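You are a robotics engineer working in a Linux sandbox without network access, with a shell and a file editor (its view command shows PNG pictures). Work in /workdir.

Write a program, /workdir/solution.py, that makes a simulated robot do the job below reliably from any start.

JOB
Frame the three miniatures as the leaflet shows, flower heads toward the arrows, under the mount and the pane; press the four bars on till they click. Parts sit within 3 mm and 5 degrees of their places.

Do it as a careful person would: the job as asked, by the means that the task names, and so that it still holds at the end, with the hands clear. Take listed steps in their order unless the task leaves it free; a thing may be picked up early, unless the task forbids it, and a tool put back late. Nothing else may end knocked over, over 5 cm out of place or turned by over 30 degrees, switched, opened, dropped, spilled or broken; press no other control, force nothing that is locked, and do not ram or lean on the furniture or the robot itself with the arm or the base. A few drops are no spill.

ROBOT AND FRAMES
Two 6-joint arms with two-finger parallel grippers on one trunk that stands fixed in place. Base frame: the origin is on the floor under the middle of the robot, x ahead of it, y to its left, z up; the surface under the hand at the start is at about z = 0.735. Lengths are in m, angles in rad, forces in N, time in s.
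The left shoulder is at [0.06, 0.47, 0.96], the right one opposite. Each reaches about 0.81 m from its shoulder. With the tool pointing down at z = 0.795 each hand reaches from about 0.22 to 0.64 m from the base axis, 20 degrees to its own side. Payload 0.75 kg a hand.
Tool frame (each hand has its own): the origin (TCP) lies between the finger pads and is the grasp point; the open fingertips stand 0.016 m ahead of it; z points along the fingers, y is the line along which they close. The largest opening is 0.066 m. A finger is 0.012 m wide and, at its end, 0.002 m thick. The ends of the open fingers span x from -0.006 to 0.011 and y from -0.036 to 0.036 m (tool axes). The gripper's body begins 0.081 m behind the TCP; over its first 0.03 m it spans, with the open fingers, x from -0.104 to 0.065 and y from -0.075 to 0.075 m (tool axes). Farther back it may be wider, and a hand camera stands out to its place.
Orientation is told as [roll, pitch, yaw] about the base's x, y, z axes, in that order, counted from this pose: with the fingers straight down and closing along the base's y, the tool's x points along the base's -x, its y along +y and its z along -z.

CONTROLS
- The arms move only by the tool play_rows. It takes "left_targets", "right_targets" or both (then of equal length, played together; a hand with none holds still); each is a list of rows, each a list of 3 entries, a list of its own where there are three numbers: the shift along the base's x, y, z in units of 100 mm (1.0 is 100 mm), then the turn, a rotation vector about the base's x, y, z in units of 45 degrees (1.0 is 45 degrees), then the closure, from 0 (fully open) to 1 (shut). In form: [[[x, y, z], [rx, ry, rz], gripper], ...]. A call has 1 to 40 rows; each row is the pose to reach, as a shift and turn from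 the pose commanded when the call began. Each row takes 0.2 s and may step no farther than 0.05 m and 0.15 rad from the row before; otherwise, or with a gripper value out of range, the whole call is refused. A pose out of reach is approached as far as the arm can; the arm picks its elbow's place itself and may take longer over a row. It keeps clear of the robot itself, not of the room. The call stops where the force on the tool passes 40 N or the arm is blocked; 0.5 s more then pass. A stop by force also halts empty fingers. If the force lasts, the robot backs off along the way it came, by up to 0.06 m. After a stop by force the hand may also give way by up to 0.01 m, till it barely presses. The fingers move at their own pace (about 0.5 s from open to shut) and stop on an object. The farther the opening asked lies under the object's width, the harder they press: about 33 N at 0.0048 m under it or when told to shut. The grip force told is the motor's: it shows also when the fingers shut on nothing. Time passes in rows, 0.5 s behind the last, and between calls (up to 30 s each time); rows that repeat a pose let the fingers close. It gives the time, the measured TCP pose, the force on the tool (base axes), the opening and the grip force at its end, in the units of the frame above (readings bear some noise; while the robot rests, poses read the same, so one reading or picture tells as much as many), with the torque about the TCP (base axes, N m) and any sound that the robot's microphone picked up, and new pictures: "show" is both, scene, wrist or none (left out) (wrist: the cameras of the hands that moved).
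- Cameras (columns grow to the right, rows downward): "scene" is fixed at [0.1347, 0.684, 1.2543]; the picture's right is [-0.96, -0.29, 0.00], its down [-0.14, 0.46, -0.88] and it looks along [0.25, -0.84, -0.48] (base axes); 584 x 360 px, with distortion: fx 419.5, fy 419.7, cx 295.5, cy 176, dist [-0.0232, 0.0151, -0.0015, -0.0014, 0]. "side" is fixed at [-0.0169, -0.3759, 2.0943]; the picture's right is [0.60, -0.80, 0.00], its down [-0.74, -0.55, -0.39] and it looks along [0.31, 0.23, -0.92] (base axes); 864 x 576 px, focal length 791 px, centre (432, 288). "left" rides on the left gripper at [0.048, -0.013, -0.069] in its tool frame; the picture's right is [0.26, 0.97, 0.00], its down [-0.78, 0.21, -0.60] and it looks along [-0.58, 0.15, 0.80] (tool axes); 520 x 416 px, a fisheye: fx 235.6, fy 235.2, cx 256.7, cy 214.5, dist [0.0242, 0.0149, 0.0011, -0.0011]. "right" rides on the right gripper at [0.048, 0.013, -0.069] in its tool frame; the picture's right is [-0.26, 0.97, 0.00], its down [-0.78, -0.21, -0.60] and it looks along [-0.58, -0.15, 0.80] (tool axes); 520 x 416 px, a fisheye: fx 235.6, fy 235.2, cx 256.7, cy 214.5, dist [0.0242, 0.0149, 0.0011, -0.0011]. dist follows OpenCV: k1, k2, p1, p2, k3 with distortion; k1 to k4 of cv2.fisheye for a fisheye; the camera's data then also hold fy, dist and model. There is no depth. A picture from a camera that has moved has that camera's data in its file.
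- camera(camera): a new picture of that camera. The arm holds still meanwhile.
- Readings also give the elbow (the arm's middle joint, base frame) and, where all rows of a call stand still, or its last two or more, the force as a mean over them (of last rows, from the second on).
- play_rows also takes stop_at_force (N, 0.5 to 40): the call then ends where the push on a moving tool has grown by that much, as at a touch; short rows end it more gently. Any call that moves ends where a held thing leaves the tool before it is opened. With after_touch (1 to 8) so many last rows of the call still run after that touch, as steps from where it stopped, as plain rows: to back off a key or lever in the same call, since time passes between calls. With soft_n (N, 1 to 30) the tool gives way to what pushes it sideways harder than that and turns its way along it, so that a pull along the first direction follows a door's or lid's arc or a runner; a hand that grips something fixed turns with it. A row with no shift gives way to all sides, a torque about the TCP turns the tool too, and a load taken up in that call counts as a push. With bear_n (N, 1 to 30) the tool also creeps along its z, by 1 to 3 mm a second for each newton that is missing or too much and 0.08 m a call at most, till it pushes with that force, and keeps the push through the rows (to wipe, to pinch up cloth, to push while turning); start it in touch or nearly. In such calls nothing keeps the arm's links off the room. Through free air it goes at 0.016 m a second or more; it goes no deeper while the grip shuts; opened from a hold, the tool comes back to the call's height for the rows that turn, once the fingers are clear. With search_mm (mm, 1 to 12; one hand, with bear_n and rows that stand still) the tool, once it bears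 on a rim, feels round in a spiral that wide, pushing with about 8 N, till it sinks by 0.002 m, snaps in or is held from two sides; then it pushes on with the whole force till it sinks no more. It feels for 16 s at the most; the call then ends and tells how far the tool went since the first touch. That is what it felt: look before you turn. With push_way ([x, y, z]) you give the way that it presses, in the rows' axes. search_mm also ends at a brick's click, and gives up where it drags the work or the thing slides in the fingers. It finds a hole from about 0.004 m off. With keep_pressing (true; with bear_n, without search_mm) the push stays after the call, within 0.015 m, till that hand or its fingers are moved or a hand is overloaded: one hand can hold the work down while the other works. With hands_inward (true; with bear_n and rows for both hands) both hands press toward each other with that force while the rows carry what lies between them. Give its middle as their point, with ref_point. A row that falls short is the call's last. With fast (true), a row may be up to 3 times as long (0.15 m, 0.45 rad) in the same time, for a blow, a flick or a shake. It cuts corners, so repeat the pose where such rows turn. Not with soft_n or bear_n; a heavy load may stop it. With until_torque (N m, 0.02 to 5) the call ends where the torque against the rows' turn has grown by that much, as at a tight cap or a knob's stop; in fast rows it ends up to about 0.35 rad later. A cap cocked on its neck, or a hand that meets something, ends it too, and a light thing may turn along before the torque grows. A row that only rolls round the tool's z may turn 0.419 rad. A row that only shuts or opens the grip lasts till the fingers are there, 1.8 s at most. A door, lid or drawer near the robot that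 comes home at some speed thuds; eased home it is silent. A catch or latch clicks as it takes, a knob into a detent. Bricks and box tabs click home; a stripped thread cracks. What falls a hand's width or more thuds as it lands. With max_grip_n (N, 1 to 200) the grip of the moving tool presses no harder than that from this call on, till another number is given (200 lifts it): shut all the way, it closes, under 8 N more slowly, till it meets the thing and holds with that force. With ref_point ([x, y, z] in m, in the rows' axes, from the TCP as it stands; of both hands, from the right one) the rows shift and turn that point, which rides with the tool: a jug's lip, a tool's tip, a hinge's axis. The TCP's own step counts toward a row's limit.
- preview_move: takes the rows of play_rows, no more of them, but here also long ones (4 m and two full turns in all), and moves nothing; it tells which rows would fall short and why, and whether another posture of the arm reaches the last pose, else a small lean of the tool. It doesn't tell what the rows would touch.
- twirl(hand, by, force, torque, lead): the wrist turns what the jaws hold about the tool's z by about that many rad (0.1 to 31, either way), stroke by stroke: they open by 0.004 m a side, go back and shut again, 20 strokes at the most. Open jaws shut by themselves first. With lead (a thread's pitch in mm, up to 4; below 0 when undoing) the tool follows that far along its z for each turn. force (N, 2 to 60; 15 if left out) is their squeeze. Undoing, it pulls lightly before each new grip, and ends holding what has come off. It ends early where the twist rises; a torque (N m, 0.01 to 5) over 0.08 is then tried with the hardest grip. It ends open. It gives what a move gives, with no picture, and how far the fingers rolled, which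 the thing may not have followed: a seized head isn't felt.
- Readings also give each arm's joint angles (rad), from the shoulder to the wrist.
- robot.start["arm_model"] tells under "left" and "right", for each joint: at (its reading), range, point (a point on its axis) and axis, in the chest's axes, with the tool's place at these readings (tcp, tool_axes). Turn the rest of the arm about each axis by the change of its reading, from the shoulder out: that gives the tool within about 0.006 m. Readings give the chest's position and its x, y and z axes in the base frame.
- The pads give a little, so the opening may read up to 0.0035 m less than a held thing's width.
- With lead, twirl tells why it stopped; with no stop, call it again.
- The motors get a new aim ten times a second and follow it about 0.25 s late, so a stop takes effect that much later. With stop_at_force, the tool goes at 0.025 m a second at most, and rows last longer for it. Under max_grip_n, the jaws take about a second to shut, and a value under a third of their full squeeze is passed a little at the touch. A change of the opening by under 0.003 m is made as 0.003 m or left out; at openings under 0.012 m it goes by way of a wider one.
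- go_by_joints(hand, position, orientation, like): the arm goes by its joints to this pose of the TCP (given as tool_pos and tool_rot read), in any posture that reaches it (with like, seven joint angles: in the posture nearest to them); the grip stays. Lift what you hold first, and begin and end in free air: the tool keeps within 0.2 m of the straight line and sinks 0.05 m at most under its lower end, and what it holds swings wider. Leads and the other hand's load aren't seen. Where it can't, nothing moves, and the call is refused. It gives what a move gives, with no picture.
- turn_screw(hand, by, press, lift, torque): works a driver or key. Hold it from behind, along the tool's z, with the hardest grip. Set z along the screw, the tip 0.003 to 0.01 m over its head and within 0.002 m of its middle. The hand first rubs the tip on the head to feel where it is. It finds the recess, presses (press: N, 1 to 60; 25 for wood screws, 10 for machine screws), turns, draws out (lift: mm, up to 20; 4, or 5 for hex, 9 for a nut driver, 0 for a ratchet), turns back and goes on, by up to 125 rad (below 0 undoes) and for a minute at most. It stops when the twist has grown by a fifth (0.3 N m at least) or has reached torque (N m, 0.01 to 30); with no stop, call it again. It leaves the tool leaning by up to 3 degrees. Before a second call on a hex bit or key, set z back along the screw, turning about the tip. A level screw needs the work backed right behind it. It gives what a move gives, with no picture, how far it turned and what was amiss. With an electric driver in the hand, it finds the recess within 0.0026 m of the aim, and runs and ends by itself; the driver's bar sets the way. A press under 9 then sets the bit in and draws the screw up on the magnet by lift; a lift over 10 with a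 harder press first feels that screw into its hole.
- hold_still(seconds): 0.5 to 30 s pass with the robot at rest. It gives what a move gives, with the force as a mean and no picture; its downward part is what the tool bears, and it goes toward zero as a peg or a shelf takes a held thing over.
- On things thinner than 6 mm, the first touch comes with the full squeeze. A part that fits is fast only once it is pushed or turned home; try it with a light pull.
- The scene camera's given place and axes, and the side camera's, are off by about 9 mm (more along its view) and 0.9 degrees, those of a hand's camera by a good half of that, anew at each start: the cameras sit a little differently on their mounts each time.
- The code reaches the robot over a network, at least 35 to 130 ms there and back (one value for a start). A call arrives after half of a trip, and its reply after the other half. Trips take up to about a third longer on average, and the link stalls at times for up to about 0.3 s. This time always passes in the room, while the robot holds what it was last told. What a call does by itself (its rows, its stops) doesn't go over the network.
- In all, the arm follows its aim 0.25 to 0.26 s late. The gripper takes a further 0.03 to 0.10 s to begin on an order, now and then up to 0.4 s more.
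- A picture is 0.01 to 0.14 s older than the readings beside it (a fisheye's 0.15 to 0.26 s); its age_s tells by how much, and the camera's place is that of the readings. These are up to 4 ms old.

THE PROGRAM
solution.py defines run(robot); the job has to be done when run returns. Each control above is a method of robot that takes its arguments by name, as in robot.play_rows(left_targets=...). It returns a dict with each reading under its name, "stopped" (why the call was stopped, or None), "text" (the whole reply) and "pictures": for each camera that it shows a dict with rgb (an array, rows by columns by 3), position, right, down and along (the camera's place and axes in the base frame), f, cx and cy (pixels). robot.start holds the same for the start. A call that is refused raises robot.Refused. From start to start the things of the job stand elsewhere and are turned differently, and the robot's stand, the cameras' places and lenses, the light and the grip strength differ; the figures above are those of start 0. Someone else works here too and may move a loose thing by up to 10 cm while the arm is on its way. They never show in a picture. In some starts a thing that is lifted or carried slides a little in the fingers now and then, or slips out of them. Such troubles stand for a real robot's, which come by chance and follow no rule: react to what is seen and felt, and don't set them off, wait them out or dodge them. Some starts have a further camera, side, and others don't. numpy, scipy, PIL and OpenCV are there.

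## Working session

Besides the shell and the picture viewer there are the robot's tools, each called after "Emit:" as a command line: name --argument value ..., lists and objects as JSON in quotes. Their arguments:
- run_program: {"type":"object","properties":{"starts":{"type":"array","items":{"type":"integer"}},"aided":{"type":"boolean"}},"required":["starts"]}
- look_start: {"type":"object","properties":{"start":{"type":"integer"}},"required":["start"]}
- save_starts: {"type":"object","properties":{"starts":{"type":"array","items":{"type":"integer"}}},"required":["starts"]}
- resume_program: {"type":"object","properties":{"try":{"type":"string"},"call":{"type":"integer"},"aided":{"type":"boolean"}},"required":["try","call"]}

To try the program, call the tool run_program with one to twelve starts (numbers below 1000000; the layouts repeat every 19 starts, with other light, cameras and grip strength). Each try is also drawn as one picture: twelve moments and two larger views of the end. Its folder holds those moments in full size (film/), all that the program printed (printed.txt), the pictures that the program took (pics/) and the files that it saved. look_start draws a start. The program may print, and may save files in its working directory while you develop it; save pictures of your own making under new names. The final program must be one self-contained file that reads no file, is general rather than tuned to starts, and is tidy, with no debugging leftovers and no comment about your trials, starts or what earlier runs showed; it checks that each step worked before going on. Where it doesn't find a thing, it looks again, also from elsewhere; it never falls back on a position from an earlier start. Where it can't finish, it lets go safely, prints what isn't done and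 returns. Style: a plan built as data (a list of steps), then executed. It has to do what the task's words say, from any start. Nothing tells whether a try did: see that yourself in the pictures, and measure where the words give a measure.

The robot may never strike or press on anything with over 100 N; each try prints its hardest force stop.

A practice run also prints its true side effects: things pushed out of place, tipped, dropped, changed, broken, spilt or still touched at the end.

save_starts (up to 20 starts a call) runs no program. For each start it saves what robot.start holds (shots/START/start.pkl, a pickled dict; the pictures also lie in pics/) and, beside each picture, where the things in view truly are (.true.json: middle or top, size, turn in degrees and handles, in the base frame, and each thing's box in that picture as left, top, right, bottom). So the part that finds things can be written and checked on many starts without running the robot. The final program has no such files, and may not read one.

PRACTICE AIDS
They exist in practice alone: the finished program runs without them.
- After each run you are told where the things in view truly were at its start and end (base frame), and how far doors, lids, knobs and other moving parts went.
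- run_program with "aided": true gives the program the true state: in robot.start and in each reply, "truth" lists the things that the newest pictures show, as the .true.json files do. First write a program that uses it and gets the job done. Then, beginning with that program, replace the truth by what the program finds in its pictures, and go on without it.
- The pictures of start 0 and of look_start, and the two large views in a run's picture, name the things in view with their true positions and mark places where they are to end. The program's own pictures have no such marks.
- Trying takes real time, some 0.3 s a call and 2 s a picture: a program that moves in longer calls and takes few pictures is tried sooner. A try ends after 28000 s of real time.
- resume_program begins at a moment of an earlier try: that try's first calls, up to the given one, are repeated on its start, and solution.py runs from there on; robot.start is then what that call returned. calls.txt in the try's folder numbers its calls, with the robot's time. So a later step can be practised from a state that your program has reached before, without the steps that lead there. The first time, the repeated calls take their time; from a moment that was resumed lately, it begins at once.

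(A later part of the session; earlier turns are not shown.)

```bash
cd /workdir; ls; ls src w; wc -l src/*.py; cat w/mk.sh; cat src/d_arm.py
```

```text
pics
runs
shots
solution.py
src
start0
w
src:
a_geom.py
b_shapes.py
c_track.py
d_arm.py
e_scene.py
f_things.py
g_move.py
h_plan.py
i_skills.py
j_job.py

w:
a.png
a0.png
an1.py
an2.py
b.png
ba.py
ba1.py
base0.py
cam.py
d0.py
dbg.py
dev.py
ed.py
eyes.pkl
f1.py
f2.py
f3.py
f4.py
f5.py
f6.py
f7.py
f8.py
fing.pkl
fr1.py
fr2.py
fr3.py
g1.py
g2.py
k1.py
k10.py
k11.py
k2.py
k3.py
k4.py
k5.py
k6.py
k7.py
k8.py
k9.py
kin.pkl
kin.py
lg.sh
lk.py
mk.sh
mont.py
mv.py
mv2.py
old
old2
old3
old4
p1.py
pl.sh
plot.py
s1.py
s2.py
s3.py
scenes.png
sec.sh
side0.png
side1.png
side2.png
side3.png
st.py
t1.py
t2.py
truth.txt
x1.py
x10.py
x2.py
x3.py
x4.py
x5.py
x6.py
x7.py
x8.py
x9.py
zoom.py
  107 src/a_geom.py
  257 src/b_shapes.py
  281 src/c_track.py
  136 src/d_arm.py
  253 src/e_scene.py
  175 src/f_things.py
   69 src/g_move.py
  171 src/h_plan.py
  255 src/i_skills.py
  246 src/j_job.py
 1950 total
#!/bin/bash
# mk.sh test.py : solution.py = sources + test
cd /workdir; python3 - "$@" <<'P'
import sys,glob,re
s='\n\n\n'.join(open(f).read().strip() for f in sorted(glob.glob('src/[a-y]_*.py'))+sys.argv[1:])+'\n'
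open('solution.py','w').write(re.sub(r'\n{4,}','\n\n\n',s))
P
python3 -c "import ast;ast.parse(open('/workdir/solution.py').read())"
# ---------------------------------------------------------------- the arms

FULL_OPENING = 66 * MM
POINTING_DOWN = np.diag([-1.0, 1.0, -1.0])
JOINTS = [0, 1, 3, 4, 5, 6]


def leaning_down(yaw, lean=0.0):
    """The tool's axes with the fingers down, turned about the vertical and leant about the closing line."""
    return turn(Z_AXIS * yaw) @ turn(Y_AXIS * lean) @ POINTING_DOWN


def heading(tool):
    return np.arctan2(-tool[0, 1], tool[1, 1])


class Chain:
    """An arm's kinematics, as its readings have them."""

    def __init__(self, start, side):
        model, chest = start["arm_model"][side], np.array(start["chest position"])
        self.home = np.array(model["at"])[JOINTS]
        self.pivots = np.array(model["point"])[JOINTS] + chest
        self.axes = unit(np.array(model["axis"])[JOINTS])
        self.ranges = np.array(model["range"])[JOINTS]
        self.tool = pose(model["tcp"] + chest, squared_up(np.array(model["tool_axes"]).T))
        self.shoulder, self.hand_length = self.pivots[1], norm(self.pivots[4] - self.tool[:3, 3])

    def wrist(self, tool):
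        return tool[..., :3, 3] - self.hand_length * tool[..., :3, 2]

    def posture(self, tool):
        """Rough joint angles for a tool that points about down."""
        x, y, _ = self.wrist(tool) - self.shoulder
        bearing, way = np.arctan2(y, x), np.sign(self.axes[0, 2])
        return np.array([way * bearing, 0.75, 1.45, 0, 0.95, way * wrapped(bearing - heading(tool))])

    def room(self, angles):
        """How far the joints stand from their nearest stop."""
        return np.minimum(angles - self.ranges[:, 0], self.ranges[:, 1] - angles).min()

    def forward(self, angles):
        """The tool's pose, and the rates of its place and turn (base axes) with the joints."""
        link, pivots, axes = np.eye(4), [], []
        for pivot, axis, angle in zip(self.pivots, self.axes, angles - self.home):
            pivots.append(carry(link, pivot))
            axes.append(link[:3, :3] @ axis)
            swing = turn(axis * angle)
            link = link @ pose(pivot - swing @ pivot, swing)
        tool = link @ self.tool
        return tool, np.vstack([np.cross(axes, tool[:3, 3] - pivots).T, np.transpose(axes)])

    def inverse(self, goal, angles):
        for _ in range(25):
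            tool, rates = self.forward(angles)
            step = np.linalg.solve(rates.T @ rates + 1e-6 * np.eye(6), rates.T @ gap(tool, goal))
            angles = angles + step / max(1, np.abs(step).max() / 0.4)
            if np.abs(step).max() < 1e-4:
                break
        return angles


class Arm:
    """Moves one arm in terms of its joints' readings, making up for their sag and friction.

    A joint trails its command by an amount that depends on the way it slides. A small Kalman filter
    learns the unknown offset of the commanded pose, each joint's sag and each joint's friction.
    """

    def __init__(self, robot, side):
        self.robot, self.side = robot, side
        self.chain = Chain(robot.start, side)
        self.closure, self.snaps = 0.0, 0
        self.take(robot.start)
        self.aim = self.read
        self.trail = np.r_[0, 0, 8, 0, 0, 0, 0, -19, -6, 0, 0, 0, 2.8, 18, 7, 2.8, 3.5, 3.5] * 1e-3
        self.trail_doubt = np.diag((np.r_[2, 2, 3, 15, 15, 3, 1, 5, 4, 2, 3, 1, 1, 3, 2, 1, 1.5, 1] * 1e-3) ** 2)

    def take(self, reply):
        axes = Rotation.from_euler("xyz", reply[f"{self.side}_tool_rot"]).as_matrix() @ POINTING_DOWN
        self.read = pose(reply[f"{self.side}_tool_pos"], axes)
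        self.angles = self.chain.inverse(self.read, np.array(reply[f"{self.side}_joint angles"])[JOINTS])
        self.opening = reply[f"{self.side}_grip_width"]
        self.snaps += "snap" in reply["text"]
        self.reply = reply

    def trailing(self, angles, ways):
        """The map from the learnt values to how far the joints trail while they slide these ways."""
        tool, rates = self.chain.forward(angles)
        offset = np.block([[np.eye(3), np.zeros((3, 3))], [np.zeros((3, 3)), tool[:3, :3]]])
        return np.hstack([-np.linalg.solve(rates, offset), np.eye(6), np.diag(ways)])

    def aim_for(self, angles, ways):
        return self.chain.forward(angles + self.trailing(angles, ways) @ self.trail)[0]

    def play(self, aims):
        """Commands the poses one after another, with rows between them. Tells whether all were played."""
        rows, last = [], self.aim
        for aim in aims:
            step = gap(last, aim)
            count = int(max(norm(step[:3]) / 0.045, norm(step[3:]) / 0.14)) + 1
            rows += [moved(last, step * k / count) for k in range(1, count + 1)]
            last = aim
        for first in range(0, len(rows), 40):
            batch = rows[first:first + 40]
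            steps = [gap(self.aim, row) for row in batch]
            targets = [[list(step[:3] * 10), list(step[3:] / (45 * DEG)), self.closure] for step in steps]
            self.take(self.robot.play_rows(**{f"{self.side}_targets": targets}))
            self.aim = batch[-1]
            if self.reply["stopped"] or "out of reach" in self.reply["text"]:
                self.aim = self.aim_for(self.angles, np.zeros(6))
                self.trail_doubt[:6, :6] += spread(8, 1)
                return False
        return True

    def learn(self, before, ways):
        swing = np.abs(self.angles - before)
        self.trail_doubt[6:12, 6:12] += np.diag(0.001 ** 2 + (swing.max() * np.r_[2, 10, 10, 3, 5, 2] * 1e-3) ** 2)
        self.trail_doubt[12:, 12:] += np.diag((0.02 + 0.2 * swing.max()) ** 2 * self.trail[12:] ** 2)
        rows = self.trailing(self.angles, ways)
        surprise = self.chain.inverse(self.aim, self.angles) - self.angles - rows @ self.trail
        noise = np.where(np.abs(ways) > 0.9, 0.001 + 0.1 * np.minimum(swing, 0.02), 2 * self.trail[12:] + 0.003)
        gain = self.trail_doubt @ rows.T @ inv(rows @ self.trail_doubt @ rows.T + np.diag(noise ** 2))
        self.trail = self.trail + gain @ surprise
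        self.trail_doubt = self.trail_doubt - gain @ rows @ self.trail_doubt

    def follow(self, path, free=True):
        """Runs through joint angles, a row each. In free air it learns from where it comes to rest."""
        before, aims = self.angles, []
        for last, angles in zip([before] + path[:-1], path):
            ways = np.clip((angles - last) / 2e-4, -1, 1)
            aims.append(self.aim_for(angles, ways))
        arrived = self.play(aims + aims[-1:])
        if arrived and free:
            self.learn(before, ways)
        return arrived
```

```bash
cd /workdir; cat src/i_skills.py
```

```text
# ---------------------------------------------------------------- skills

TIP_POINTS = FINGERTIPS + np.array([(20, 0, 0), (-10, 17, 0), (-10, -17, 0)]) * MM


class Worker:
    """Looks, moves, picks, lays and presses."""

    def __init__(self, robot):
        self.scene, self.kit = Scene(), Kit()
        self.hands = [Hand(robot, self.scene, side) for side in ("left", "right")]
        self.clicks_counted = 0
        for fixed in (self.kit.table, self.kit.trunk):
            self.scene.put(fixed, fixed.rest, spread(0.01, 0.01))

    def clicks(self):
        return sum(hand.arm.snaps for hand in self.hands)

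    def look(self, hand, *loose):
        """Takes a picture and follows the things in it, of which some may have moved. Gives it and their fits."""
        view, fits, load = hand.picture(), {}, hand.load()
        for thing in sorted(self.scene.things, key=lambda thing: (thing is not load, -len(thing.shape.boxes))):
            if len(thing.shape.points) and self.scene.knows(thing) and norm(gap(thing.now(), hand.now())[:3]) < 0.4:
                leeway = thing.lying(5, 3) if thing in loose else None
                if thing is load:
                    leeway = spread([4, 0.2, 4], [1, 8, 1], inv(load.pose) @ pose(FINGERTIPS))
                fits[thing] = self.scene.track(hand, view, thing, leeway)
        return view, {thing: fit for thing, fit in fits.items() if fit}

    def lose(self, thing, reason):
        thing.lost_at, thing.seated = thing.now(), False
        self.scene.forget(thing)
        raise Trouble(f"the {thing.name} {reason}")

    def confirm(self, hand, thing):
        """Looks whether a thing is still in its place. One that was missed and then found there again is believed."""
        view, fits = self.look(hand, thing)
        invisible = not len(thing.shape.points) or (thing.shape.glassy and thing.framed)
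        if not (thing.back_in_place() or invisible or (thing in fits and thing.confirmed(view, fits[thing]))):
            self.lose(thing, "is not where it was")

    def go(self, hand, path, free=True):
        arrived, part = hand.arm.follow(path, free), hand.load()
        reason = hand.arm.reply["stopped"] or "it could not reach its goal"
        if part and not arrived:
            self.jaws(hand, 0)
        if part and hand.arm.opening < part.width - 6 * MM:
            self.lose(part, f"slipped out of the {hand.side} hand")
        if not arrived:
            hand.shunned.append(hand.chain.forward(path[-1] + hand.errors[:6])[0])
            raise Trouble(f"the {hand.side} hand stopped: {reason}")

    def steer(self, hand, goal, free=True):
        self.go(hand, joint_path(hand, line(hand.now(), goal), hand.arm.angles), free)

    def fly(self, hand, goal):
        path = flight(hand, goal)
        if path is None:
            hand.shunned.append(goal)
            raise Trouble(f"the {hand.side} hand has no clear way to its goal")
        self.go(hand, path)

    def park(self, hand):
        goal = pose((0.3, np.copysign(0.52, hand.chain.shoulder[1]), 0.92), leaning_down(0))
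        if norm(gap(hand.now(), goal)[:3]) > 0.05:
            self.fly(hand, goal)

    def travel(self, hand, goal, opening=None):
        """Takes the other hand out of the way and this one to a pose, setting empty jaws on the way."""
        self.park(next(other for other in self.hands if other is not hand))
        if opening is not None and not hand.load():
            hand.arm.closure = 1 - opening / FULL_OPENING
        self.fly(hand, goal)

    def jaws(self, hand, opening):
        hand.arm.closure = 1 - opening / FULL_OPENING
        hand.arm.play([hand.arm.aim])

    def nudge(self, hand, goal, points, free=True):
        """A small move by the joints that promise the least error at some points that ride with the tool.

        A joint that slides comes to rest a little off, the more so after a very short slide.
        """
        tool, rates = hand.now(), hand.error_rates()[:, :6]
        weights = np.array([1, 1, 0.5])
        rows = np.vstack([weights[:, None] * (tool[:3, :3] @ (rates[:3] + np.cross(rates[3:].T, point).T))
                          for point in points] + [0.08 * tool[:3, :3] @ rates[3:]])
        wanted = np.r_[((carry(goal, points) - carry(tool, points)) * weights).ravel(), 0.08 * gap(tool, goal)[3:]]
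        options = []
        for chosen in itertools.product((0, 1), repeat=6):
            if any(chosen):
                step = np.linalg.lstsq(rows * chosen, wanted, rcond=1e-6)[0] * chosen
                slip = np.interp(np.abs(step), [0.001, 0.005], [0.0025, 0.0012]) * chosen
                options.append((norm(wanted - rows @ step) ** 2 + norm(rows * slip) ** 2, step))
        self.go(hand, [hand.arm.angles + min(options, key=lambda option: option[0])[1]], free)

    def settle(self, hand, goal, points, sideways, upward, free=True):
        """Nudges the tool until some points that ride with it are near their goal. Tells whether they were at once."""
        for count in range(8):
            off = np.abs(carry(goal, points) - carry(hand.now(), points))
            if off[:, :2].max() < sideways and off[:, 2].max() < upward:
                break
            self.nudge(hand, goal, points, free)
        return count == 0

    def grasp(self, hand, thing, grip, width):
        """Comes down round a thing, looking on the way, and shuts the jaws where it has this width."""
        planned, opening = thing.now(), opening_for(width)
        top = thing.shape.size[2] - carry(grip, FINGERTIPS)[2] + 5 * MM * abs(grip[2, 0])
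        points = carry(inv(grip), thing.shape.corners.clip(-0.05, 0.05))

        def over(height):
            return raised(thing.now() @ grip, height)

        self.travel(hand, over(0.075), opening)
        for height in (top + 0.02, top + 0.005):
            self.confirm(hand, thing)
            change = gap(planned, thing.now())
            if norm(change[:3]) > 0.015 or norm(change[3:]) > 8 * DEG:
                raise Trouble(f"the {thing.name} lies otherwise than it seemed from afar")
            self.steer(hand, over(height))
        for height, upward in ((top + 0.004, 1.5 * MM), (0, 0.7 * MM), (0, 1 * MM)):
            self.settle(hand, over(height), points, 1.2 * MM, upward, free=height > 0)
            self.look(hand)
        self.jaws(hand, 0)
        if abs(hand.arm.opening - width + 1.5 * MM) > 3.5 * MM + 10 * MM * abs(grip[2, 1]):
            self.jaws(hand, opening)
            hand.shunned.append(hand.now())
            self.lose(thing, "was not caught by the jaws")

    def pick(self, part, leg):
        hand, roll = leg.hand, abs(leg.grip[2, 1]) / DEG
        self.grasp(hand, part, leg.grip, part.width)
        held = inv(hand.now()) @ part.now()
        held[1, 3] -= carry(held, part.shape.size * Z_AXIS / 2)[1]
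        doubt = spread([0.8, 0.3, 0.8 + roll / 10], [0.8 + roll / 2, 1, 1], inv(held) @ pose(FINGERTIPS))
        self.scene.put(part, held, doubt, hand)
        self.look(hand)
        self.steer(hand, raised(hand.now(), 0.03))
        self.look(hand)

    def lay(self, part, leg):
        """Carries a held part over its place and lowers it, anew each time it lands on a rim. Tells whether it got down."""
        hand, framed = leg.hand, leg.support is self.kit.frame
        rims, proud, play = (part.rims, part.proud, 0.5 * MM) if framed else ((0,), MM, 2.5 * MM)
        self.travel(hand, leg.over(part, rims[0] + 0.04))
        self.confirm(hand, leg.support)
        leg.check_grip(part)
        self.steer(hand, leg.over(part, rims[0] + 0.014))
        self.confirm(hand, leg.support)
        for along in np.array([0, 0, 0, 0, 0.6, -0.6, 0, 1, -1]) * MM:
            aim = replace(leg, place=leg.place @ pose(along * X_AXIS))
            rim = next((rim for rim in rims if part.misfit(aim.target())[2] > rim - 2 * MM), rims[-1])
            for _ in range(3):
                leg.check_grip(part)
                self.settle(hand, aim.over(part, rim + 0.0025), part.corners_held(), play, 1.3 * MM)
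                self.look(hand)
                if part.misfit(aim.target())[0] < 1.4 * play:
                    break
            if self.lower(part, aim, rims[-1], proud, play):
                return True
        return False

    def lower(self, part, leg, rim, proud, play):
        """Lowers a part in short steps. Tells whether it is down, or at least too deep inside the rim to be lifted."""
        stalls = 0
        for _ in range(12):
            before = part.misfit(leg.target())[1]
            self.nudge(leg.hand, leg.over(part, max(before - 3 * MM, proud - MM)), part.corners_held(), free=False)
            self.scene.loosen(self.kit.frame, spread([0.2, 0.2, 0], [0, 0, 0.1]))
            self.look(leg.hand, leg.support)
            aside, lowest, highest = part.misfit(leg.target())
            inside = (lowest + highest) / 2 < rim - 1.8 * MM and rim > proud + 2 * MM
            if highest < proud + 1.3 * MM if inside else (highest < proud + 2.5 * MM and aside < 1.5 * play):
                return True
            stalls += lowest > before - 0.7 * MM
            if leg.slid(part) or stalls >= (6 if inside else 2):
                break
        return inside

    def release(self, part, leg):
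        """Opens the jaws, rises and looks how the part lies."""
        hand = leg.hand
        self.jaws(hand, min(part.opening, part.width + 8 * MM))
        at = inv(leg.target()) @ part.now()
        self.scene.put(part, leg.place @ flat(*at[:2, 3], 0, yaw_of(at)), spread([0.7, 0.7, 1.5], [1.5, 1, 1]), leg.support)
        part.seated, part.lost_at = part.framed, None
        self.steer(hand, raised(hand.now(), 0.035))
        self.confirm(hand, part)
        aside, _, highest = part.misfit(leg.target())
        part.seated = part.framed and (part.shape.glassy or (aside < 2.2 * MM and highest < part.proud + 3.3 * MM))

    def put_down(self, part):
        for places in (resting_places, free_places):
            leg = route(self.scene, part, places(self.scene, self.kit, part))[1]
            if leg:
                self.lay(part, leg)
                return self.release(part, leg)
        raise Trouble(f"there is no place to put the {part.name} down")

    def let_go(self, hand):
        """Lowers what the hand holds onto whatever is beneath it, and opens the jaws."""
        part, drops = hand.load(), np.arange(0, 0.4, 2 * MM)
        points = carry_all(np.array([raised(hand.now(), -drop) for drop in drops]),
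                           np.vstack([hand.bulk(), carry(part.pose, part.shape.points)]))
        drop = drops[(distances(points, self.scene.besides(part)).min(1) < 2 * MM).argmax()]
        hand.arm.follow(joint_path(hand, line(hand.now(), raised(hand.now(), -drop)), hand.arm.angles), free=False)
        self.jaws(hand, part.opening)
        self.scene.put(part, part.now(), part.lying(5, 3))

    def touch(self, hand, axes, thing, point):
        """Sets the shut fingertips down lightly on a point of the frame or of a thing in it. Gives their height."""
        def over(height):
            return raised(touching(carry(thing.now(), point), axes), height)

        self.travel(hand, over(0.04), TOUCH_OPENING)
        self.confirm(hand, self.kit.frame)
        self.steer(hand, over(0.014))
        self.look(hand)
        self.settle(hand, over(0.006), TIP_POINTS, 1.2 * MM, 1.5 * MM)
        for height in (0.002, -0.002, -0.004):
            self.nudge(hand, over(height), TIP_POINTS, free=False)
        return carry(hand.now(), FINGERTIPS)[2] - self.kit.frame.now()[2, 3]

    def rub(self, hand, shifts):
        """Moves the fingertips along a level track while they bear on what they touch, leading them where they lag."""
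        start = hand.now()
        for shift in shifts:
            goal, lead = pose(shift) @ start, -3 * MM * Z_AXIS
            for _ in range(3):
                self.steer(hand, pose(lead) @ goal, free=False)
                lag = gap(hand.now(), goal)[:3] * (1, 1, 0)
                if norm(lag) < MM:
                    break
                lead = lead + lag.clip(-3 * MM, 3 * MM)

    def rub_about(self, hand, size):
        """Rubs to and fro across and along the frame, so that a part that lies on a rim drops in."""
        track = np.array([(0, 1, 0), (0, -1, 0), (0, 0, 0), (1, 0, 0), (-1, 0, 0), (0, 0, 0)])
        self.rub(hand, size * track @ self.kit.frame.now()[:3, :3].T)

    def bear_down(self, hand):
        """Pushes straight down, harder and harder, until there is a click. Tells whether there was one."""
        arm, snaps, start, aim = hand.arm, hand.arm.snaps, hand.now(), hand.arm.aim
        for _ in range(13):
            drift = carry(hand.now(), FINGERTIPS) - carry(start, FINGERTIPS)
            aim = pose((-0.7 * drift[0], -0.7 * drift[1], -3 * MM)) @ aim
            if arm.snaps > snaps or norm(drift) > 6 * MM or not arm.play([aim]):
                break
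        return arm.snaps > snaps

    def lift_off(self, hand):
        self.steer(hand, raised(hand.now(), 0.035))
        self.scene.loosen(self.kit.frame, spread([1.5, 1.5, 0], [0, 0, 0.8]))
        self.confirm(hand, self.kit.frame)
```

```bash
cd /workdir; cat src/j_job.py src/h_plan.py
```

```text
# ---------------------------------------------------------------- the job

TABLE_SPOTS = [(0.3, -0.03), (0.51, -0.08), (0.52, -0.28), (0.55, -0.47), (0.3, -0.42), (0.3, -0.22),
               (0.3, 0.1), (0.48, 0.2), (0.48, 0.38), (0.3, 0.35)]
WALL_PIECE = 33.6 * MM
WAYS_TO_LOOK = [(0.235, 0), (0.19, 35 * DEG), (0.19, -35 * DEG)]


class Framer(Worker):
    """The steps of the job, each of which makes one attempt."""

    def look_at(self, spot, distance, yaw, lean=None):
        """Looks at a spot of the table. Gives the hand and its picture, or nothing if no hand gets there."""
        axes = leaning_down(yaw, -np.interp(spot[0], (0.3, 0.65), (0, 33 * DEG)) if lean is None else lean)
        tool = pose((max(spot[0], 0.28), spot[1], TABLE) - distance * axes[:, 2], axes)
        for hand in sorted(self.hands, key=lambda hand: (bool(hand.load()), abs(hand.chain.shoulder[1] - spot[1]))):
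            room = distances(carry(tool, hand.bulk()), self.scene.besides(hand.load())).min()
            if room > 0.012 and strain(hand, hand.chain.wrist(tool)) < np.inf and hand.can_take(tool, FULL_OPENING):
                self.travel(hand, tool, FULL_OPENING)
                return hand, self.look(hand)[0]
        return None, None

    def search(self, hand, view, thing, spot):
        """Searches a picture: for the leaflet behind the frame, and for a part that was lost also on the frame."""
        frame, discover = self.kit.frame, partial(self.scene.discover, hand, view, thing)
        if thing is self.kit.leaflet:
            return discover(*(frame.now()[:2, 3] + [(0, -0.2), (0.3, 0.2)]), self.scene.things)
        if discover(np.add(spot, (-0.17, -0.25)), np.add(spot, (0.3, 0.25)), self.scene.things):
            return True
        alike = [bar for bar in self.kit.bars if bar.seated and isinstance(thing, Bar)]
        return (isinstance(thing, Part) and thing.lost_at is not None and self.scene.knows(frame)
                and discover(frame.now()[:2, 3] - 0.13, frame.now()[:2, 3] + 0.13, alike, frame))

    def find(self, things, also=()):
        """Looks for things, first where they were lost and then all over the table, and for some more on the way."""
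        lost = [thing.lost_at[:2, 3] for thing in things if thing.lost_at is not None and not self.scene.knows(thing)]
        stops = [(spot, way, ()) for spot in lost for way in WAYS_TO_LOOK]
        stops += [(spot, way, () if way[1] else also) for way in WAYS_TO_LOOK for spot in TABLE_SPOTS]
        for spot, way, extra in stops:
            missing = [thing for thing in (*extra, *things) if not self.scene.knows(thing)]
            if not missing:
                return
            hand, view = self.look_at(spot, *way)
            for thing in missing if hand else ():
                if self.search(hand, view, thing, spot):
                    self.kit.front = min(self.kit.front, carry(thing.now(), thing.shape.hull)[:, 0].min() + 5 * MM)
                    thing.lost_at = thing.lost_at if thing.back_in_place() else None
        if not self.scene.knows(*things):
            raise Trouble("not found: " + ", ".join(thing.name for thing in things if not self.scene.knows(thing)))

    def find_parts(self):
        self.find(self.kit.loose_parts(), self.kit.boards)
        self.furnish_board()

    def furnish_board(self):
        """Gives the board on which the pictures lay at first its stands."""
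        kit = self.kit
        if kit.pictures_spot is None:
            kit.pictures_spot = np.median([part.now()[:3, 3] for part in (*kit.miniatures, kit.mount, kit.pane)], 0)
        for board in kit.boards:
            if self.scene.knows(board) and norm(board.now()[:3, 3] - kit.pictures_spot) < 0.15:
                board.shape = board_shape(stands=True)

    def read_leaflet(self):
        """Gives each miniature the seat in which the leaflet's drawing from above shows its flower."""
        leaflet, hues = self.kit.leaflet, []
        for distance, yaw in ((0.165, 0), (0.18, 20 * DEG), (0.18, -20 * DEG)):
            foot = carry(leaflet.now(), DRAWN_WINDOWS[1] * X_AXIS)
            hand, view = self.look_at(foot[:2], distance, yaw, -40 * DEG)
            at = hand and inv(hand.camera()) @ leaflet.now()
            if hand and view.shows(view.project(carry(at, DRAWN_WINDOWS))).all():
                hues.append(leaflet.hues(view, at))
                scores = {order: np.mean(hues, 0)[order, range(3)].sum() for order in itertools.permutations(range(3))}
                second, best = sorted(scores, key=scores.get)[-2:]
                if scores[best] > scores[second] + 0.03:
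                    for miniature, window in zip(self.kit.miniatures, best):
                        miniature.seats = (flat((window - 1) * 60 * MM, 0, 13.8 * MM),)
                    return
        self.lose(leaflet, "could not be read")

    def overreach(self, reach):
        """How far the frame lies beyond where the nearer arm, stretched so far, gets to its middle."""
        x, y, _ = self.kit.frame.now()[:3, 3]
        ahead, across, _ = min((np.abs((x, y, 0) - hand.chain.shoulder) for hand in self.hands), key=norm)
        return ahead - np.sqrt(reach ** 2 - (across - 0.085) ** 2)

    def frame_is_near(self):
        return self.overreach(0.58) < 0 or any(bar.seated for bar in self.kit.bars)

    def pull_frame(self):
        """Takes the frame by its near wall, between two notches, and draws it as far as is needed and there is room."""
        frame = self.kit.frame
        for part in filter(None, (hand.load() for hand in self.hands)):
            self.put_down(part)
        others = [thing for thing in self.scene.besides(frame, self.kit.table) if thing.holder is not frame]
        outline = carry(frame.now(), frame.shape.points * (1, 1, 0.2))
        pulls = np.linspace(self.overreach(0.555), self.overreach(0.575), 6)
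        pull = next((pull for pull in pulls if distances(outline - pull * X_AXIS, others).min() > 6 * MM), pulls[-1])
        grips, awkward = leaning_grips([(0, np.pi / 2, -39 * MM, 16 * MM)])
        grips, away = np.vstack([pose(u * X_AXIS) @ grips for u in (-0.03, 0.03)]), pose(-pull * X_AXIS)
        tools = np.array([frame.now() @ grips, away @ frame.now() @ grips])
        hand, column = easiest(self.scene, tools, opening_for(WALL_PIECE), np.tile(awkward, 2))
        self.grasp(hand, frame, grips[column], WALL_PIECE)
        start = hand.now()
        with suppress(Trouble):
            self.steer(hand, raised(away @ start, MM), free=False)
        self.jaws(hand, opening_for(WALL_PIECE))
        drawn = hand.now() @ inv(start) @ frame.pose
        self.scene.put(frame, flat(*drawn[:2, 3], frame.pose[2, 3], yaw_of(drawn)), frame.lying(3, 3))
        self.lift_off(hand)

    def next_leg(self, part):
        taken = [bar.pose[:3, 3] for bar in self.kit.bars if bar.seated]
        goals = [(self.kit.frame, seat) for seat in part.seats if all(norm(seat[:3, 3] - spot) > 0.02 for spot in taken)]
        cost, leg = route(self.scene, part, goals)
        if cost > 2 * LEG_COST:
            cost, leg = route(self.scene, part, goals, resting_places(self.scene, self.kit, part))
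        if leg is None:
            with suppress(Trouble):
                self.find(self.kit.boards)
            self.furnish_board()
            raise Trouble(f"there is no way to bring the {part.name} to its place")
        return leg

    def bring(self, part):
        """Carries a part to its seat, or to a resting place on the way there."""
        if part.holder not in self.hands or not self.scene.knows(part):
            self.pick(part, self.next_leg(part))
        leg = self.next_leg(part)
        self.clicks_counted = self.clicks()
        try:
            stuck = not self.lay(part, leg) and leg.support is self.kit.frame
        except Trouble:
            if part in self.scene.things or part.misfit(leg.target())[0] > 10 * MM:
                raise
            stuck = False
        if stuck:
            self.put_down(part)
            raise Trouble(f"the {part.name} does not go in from this grip")
        self.release(part, leg)
        if part.seated and isinstance(part, Miniature):
            self.build_in(part)

    def build_in(self, part):
        """Counts a part as a piece of the frame from now on."""
        frame = self.kit.frame
        seat = min(part.seats, key=lambda seat: part.misfit(frame.now() @ seat)[0])
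        part.pose = seat if isinstance(part, Bar) else flat(*part.pose[:2, 3], seat[2, 3], yaw_of(part.pose))
        part.seated = part.fast = True
        self.scene.forget(part)
        if part.inlaid:
            frame.shape = frame.shape.topped(part.inlaid, part.pose)

    def feel_pane(self):
        """Feels whether the pane lies lower than the frame's rim, and rubs it in while it doesn't."""
        frame, mount, pane = self.kit.frame, self.kit.mount, self.kit.pane
        rim, middle = np.array([(30, -39, 25), (0, 0, 24)]) * MM
        hand, axes = toucher(self.scene, carry(frame.now(), [rim, middle]))
        level = self.touch(hand, axes, frame, rim)
        for size in np.array([3, 5, 8, 0]) * MM:
            depth = level - self.touch(hand, axes, frame, middle)
            if depth > 0.4 * MM or not size:
                break
            self.rub_about(hand, size)
            self.lift_off(hand)
        self.lift_off(hand)
        if depth > 3.2 * MM:
            self.lose(pane, "is not in the frame")
        if depth <= 0.4 * MM:
            pane.pose, pane.seated = flat(*pane.pose[:2, 3], rim[2], yaw_of(pane.pose)), False
            raise Trouble("the pane lies on the rim")
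        self.build_in(mount)
        self.build_in(pane)

    def press(self, bar):
        """Presses a bar on until it clicks. While it doesn't, its ends are rubbed onto their pins; at last it is laid anew."""
        top, end = bar.shape.size * Z_AXIS, max(bar.shape.size[0] - 27 * MM, 0) * X_AXIS
        for loose_ends in ((), (top - end, top + end)):
            for point in loose_ends:
                hand, axes = toucher(self.scene, carry(bar.now(), [point]))
                self.touch(hand, axes, bar, point)
                self.rub_about(hand, 2 * MM)
                self.lift_off(hand)
            hand, axes = toucher(self.scene, carry(bar.now(), [top]))
            self.touch(hand, axes, bar, top)
            if self.clicks() > self.clicks_counted or self.bear_down(hand):
                self.build_in(bar)
                return self.lift_off(hand)
            hand.shunned.append(hand.now())
            self.scene.loosen(bar, spread(1, 1))
            self.lift_off(hand)
        bar.seated = False

    def withdraw(self):
        """Puts down what is still held and takes both hands clear."""
        for hand in sorted(self.hands, key=lambda hand: hand.load() is None):
            for last_try in (False, False, True, True):
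                with suppress(Trouble, hand.robot.Refused):
                    if hand.load() and last_try:
                        self.let_go(hand)
                    elif hand.load():
                        self.put_down(hand.load())
                    self.park(hand)
                    break


@dataclass
class Step:
    name: str
    attempt: Callable
    done: Callable
    tries: int


def make_plan(framer):
    kit = framer.kit

    def laying(part):
        return Step(f"lay the {part.name} in", partial(framer.bring, part), lambda: part.seated, 14)

    def pressing(bar):
        return Step(f"press the {bar.name} on", partial(framer.press, bar), lambda: bar.fast, 6)

    return [
        Step("find the frame", partial(framer.find, [kit.frame]), lambda: framer.scene.knows(kit.frame), 3),
        Step("find the leaflet", partial(framer.find, [kit.leaflet]), lambda: framer.scene.knows(kit.leaflet), 3),
        Step("read the leaflet", framer.read_leaflet, lambda: all(part.seats for part in kit.miniatures), 3),
        Step("find the parts", framer.find_parts, lambda: framer.scene.knows(*kit.loose_parts()), 3),
        Step("bring the frame within reach", framer.pull_frame, framer.frame_is_near, 4),
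        *map(laying, (*kit.miniatures, kit.mount, kit.pane)),
        Step("feel that the pane lies flat", framer.feel_pane, lambda: kit.pane.fast, 5),
        *(step for bar in kit.bars for step in (laying(bar), pressing(bar))),
    ]


def run(robot):
    framer = Framer(robot)
    plan = make_plan(framer)
    while (step := next((step for step in plan if not step.done()), None)) and step.tries:
        try:
            step.attempt()
        except (Trouble, robot.Refused) as trouble:
            print(f"{step.name}: {trouble}")
        step.tries -= not step.done()
    framer.withdraw()
    print("Not done: " + "; ".join(step.name for step in plan if not step.done()) if step else "Done.")
# ---------------------------------------------------------------- choosing hands, grips and resting places

LEG_COST = 10.0
TOUCH_OPENING = 4 * MM


class Trouble(Exception):
    """Something did not go as meant; the step may be tried again."""


@dataclass
class Leg:
    """One carry of a part: by which hand, in which grip, and to which pose on which thing."""
    hand: Hand
    grip: np.ndarray
    support: Thing
    place: np.ndarray

    def target(self):
        return self.support.now() @ self.place

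    def over(self, part, height):
        """The tool's pose that holds the part so high above its target."""
        return raised(self.target(), height) @ inv(part.pose)

    def slid(self, part):
        """Whether the held part has left this grip."""
        slide = six_of(pose(-FINGERTIPS) @ part.pose @ self.grip @ pose(FINGERTIPS))
        return norm(slide[:3]) > 2.5 * MM or norm(slide[3:]) > 5 * DEG

    def check_grip(self, part):
        if self.slid(part):
            raise Trouble(f"the {part.name} slid in the jaws")


def strain(hand, wrists):
    """A cost for how far the arm has to stretch; endless beyond its reach."""
    reach = norm(wrists - hand.chain.shoulder, axis=-1)
    return np.where(reach > LONGEST_REACH, np.inf, (np.maximum(reach - 0.52, 0) / 0.03) ** 2)


def hindrance(tools, opening, things):
    """A cost for how near the gripper comes to the things; endless where it would run into them."""
    fingers, body = (carry_all(tools, points) for points in gripper_points(opening))
    by_fingers, by_body = distances(fingers + 2 * MM * Z_AXIS, things).min(-1), distances(body, things).min(-1)
    cost = np.interp(by_fingers / MM, (-2, 0, 0.8, 2, 3), (120, 14, 4, 1, 0))
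    cost += (np.maximum(20 * MM - by_body, 0) / (6 * MM)) ** 2
    return np.where((by_fingers < -2 * MM) | (by_body < 8 * MM), np.inf, cost)


def mistrust(hand, tools):
    """A cost for poses like those where this hand was in trouble."""
    cost = np.zeros(len(tools))
    for tool in hand.shunned:
        near = norm(tools[:, :2, 3] - tool[:2, 3], axis=1) < 0.03
        cost += 6 * near * np.exp(-(norm(tools[:, :3, :3] - tool[:3, :3], axis=(1, 2)) / 0.25) ** 2)
    return cost


def free_places(scene, kit, part):
    """The level places on the table or on a board that have room for a part."""
    others, cell = scene.besides(part, kit.table, kit.trunk), 5 * MM
    grid = lattice(np.arange(0.1, 0.8, cell), np.arange(-0.7, 0.7, cell), [TABLE])[:, :, 0]
    level = np.where(distances(grid + 3 * MM * Z_AXIS, others) < 2 * MM, 6 * MM, 0)
    level[(distances(grid + 14 * MM * Z_AXIS, others) < 7 * MM) | (grid[..., 0] < kit.front)] = np.nan
    places = np.array([flat(x, y, TABLE, yaw) for x, y, yaw in itertools.product(
        np.arange(0.26, 0.6, 0.02), np.arange(-0.3, 0.31, 0.02), np.arange(8) * np.pi / 4)])
    footprint = lattice(*(np.linspace(-half, half, int(half / cell) + 2) for half in part.shape.size[:2] + 6 * MM), [0])
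    cells = np.rint((carry_all(places, footprint.reshape(-1, 3)) - grid[0, 0]) / cell).astype(int)
    heights = level[cells[..., 0], cells[..., 1]]
    return [(kit.table, inv(kit.table.now()) @ raised(place, height[0]))
            for place, height in zip(places, heights) if np.ptp(height) == 0]


def resting_places(scene, kit, part):
    """Where a part can be put down and taken anew: on the free stands and, but for a sheet, on level places."""
    others = [other for other in kit.parts if other in scene.besides(part)]
    stands = [(board, stand) for board in kit.boards if board in scene.things and len(board.shape.boxes) > 1
              for stand in part.stands if distances(carry(board.now() @ stand, part.shape.points), others).min() > 4 * MM]
    return stands if isinstance(part, Sheet) else stands + free_places(scene, kit, part)


def cheapest_chain(cost, awkward, final):
    """The cheapest chain of up to three legs from place 0 to a final place, given a cost for each place and hold.

    Gives its cost and its legs as (from, hold, to).
    """
    to_go, choices = np.where(final, 0, np.inf), []
    for _ in range(3):
        onward = cost + to_go[:, None]
        totals = cost + onward.min(0) + awkward + LEG_COST
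        choices.append((totals.argmin(1), onward.argmin(0)))
        to_go = np.where(final, 0, totals.min(1))
    place, chain = 0, []
    for holds, ends in reversed(choices):
        if not final[place]:
            chain.append((place, holds[place], ends[holds[place]]))
            place = chain[-1][2]
    return to_go[0], chain


def effort(hands, tools, opening, things):
    """For each hand, a cost for taking each of the tool's poses."""
    return hindrance(tools, opening, things) + [strain(hand, hand.chain.wrist(tools)) + mistrust(hand, tools) for hand in hands]


def route(scene, part, goals, rests=()):
    """The cost and the first leg of the easiest way to one of the goals, by way of resting places if need be."""
    places, hands, others = [(part, np.eye(4)), *goals, *rests], scene.hands, scene.besides(part)
    poses = np.array([support.now() @ place for support, place in places])
    final = np.isin(np.arange(len(places)), 1 + np.arange(len(goals)))
    grips, awkward = leaning_grips(part.holds())
    held = part.holder in hands
    if held:
        grips, awkward = np.vstack([grips, [inv(part.pose)]]), np.r_[awkward, 3]
    cost = np.stack([strain(hand, carry_all(poses, hand.chain.wrist(grips))) for hand in hands], 1)
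    if held:
        cost[0], rolls = np.inf, np.zeros(cost.shape[1:])
        cost[0, hands.index(part.holder), -1] = -3
    else:
        rolled = np.array([effort(hands, poses[0] @ part.rolled(grips, roll), part.opening, others) + (roll / (4 * DEG)) ** 2
                           for roll in part.rolls])
        cost[0], rolls = rolled.min(0), np.take(part.rolls, rolled.argmin(0))
    weighed, tried = {0}, {(0, side, len(grips) - 1) for side in (0, 1) if held}

    def grip_at(place, side, grip):
        return part.rolled(grips[grip], rolls[side, grip] * (place == 0))

    while True:
        total, chain = cheapest_chain(cost.reshape(len(places), -1), np.tile(awkward, len(hands)), final)
        if np.isinf(total):
            return total, None
        stops = [(place, *divmod(hold, len(grips))) for start, hold, end in chain for place in (start, end)]
        unweighed = {stop[0] for stop in stops} - weighed
        if unweighed:
            for place in unweighed:
                cost[place] = effort(hands, poses[place] @ grips, part.opening, others)
            weighed |= unweighed
        elif tried.issuperset(stops):
            return total, Leg(hands[stops[0][1]], grip_at(*stops[0]), *places[stops[1][0]])
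        else:
            for stop in set(stops) - tried:
                if not hands[stop[1]].can_take(poses[stop[0]] @ grip_at(*stop), part.opening):
                    cost[stop] = np.inf
            tried.update(stops)


def touching(point, axes):
    """The tool's pose with the lowest edge of its shut fingertips at a point."""
    return pose(point - axes @ (FINGERTIPS + X_AXIS * np.clip(-40 * MM * axes[2, 0], -5 * MM, 5 * MM)), axes)


def easiest(scene, tools, opening, awkward):
    """The hand that takes all poses of a column of the tool's poses most easily, and that column."""
    cost = np.max([effort(scene.hands, row, opening, scene.things) for row in tools], 0) + awkward
    for side, hand in enumerate(scene.hands):
        away = tools[0] - hand.now()
        cost[side] += 0.3 * norm(away[:, :3, :3], axis=(1, 2)) + 3 * norm(away[:, :3, 3], axis=1)
    for side, column in zip(*np.unravel_index(np.argsort(cost, None), cost.shape)):
        if cost[side, column] < np.inf and all(scene.hands[side].can_take(tool, opening) for tool in tools[:, column]):
            return scene.hands[side], column
    raise Trouble("no hand gets there")


def toucher(scene, points):
    """The hand, and the tool's axes, that suit best to push down on some points with the shut fingertips."""
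    turns = np.array(list(itertools.product(np.arange(12) * 30 * DEG, LEANS[LEANS >= 0])))
    axes = np.array([leaning_down(*angles) for angles in turns])
    tools = np.array([[raised(touching(point, each), 5 * MM) for each in axes] for point in points])
    hand, column = easiest(scene, tools, TOUCH_OPENING, (turns[:, 1] / (12 * DEG)) ** 2)
    return hand, axes[column]
```

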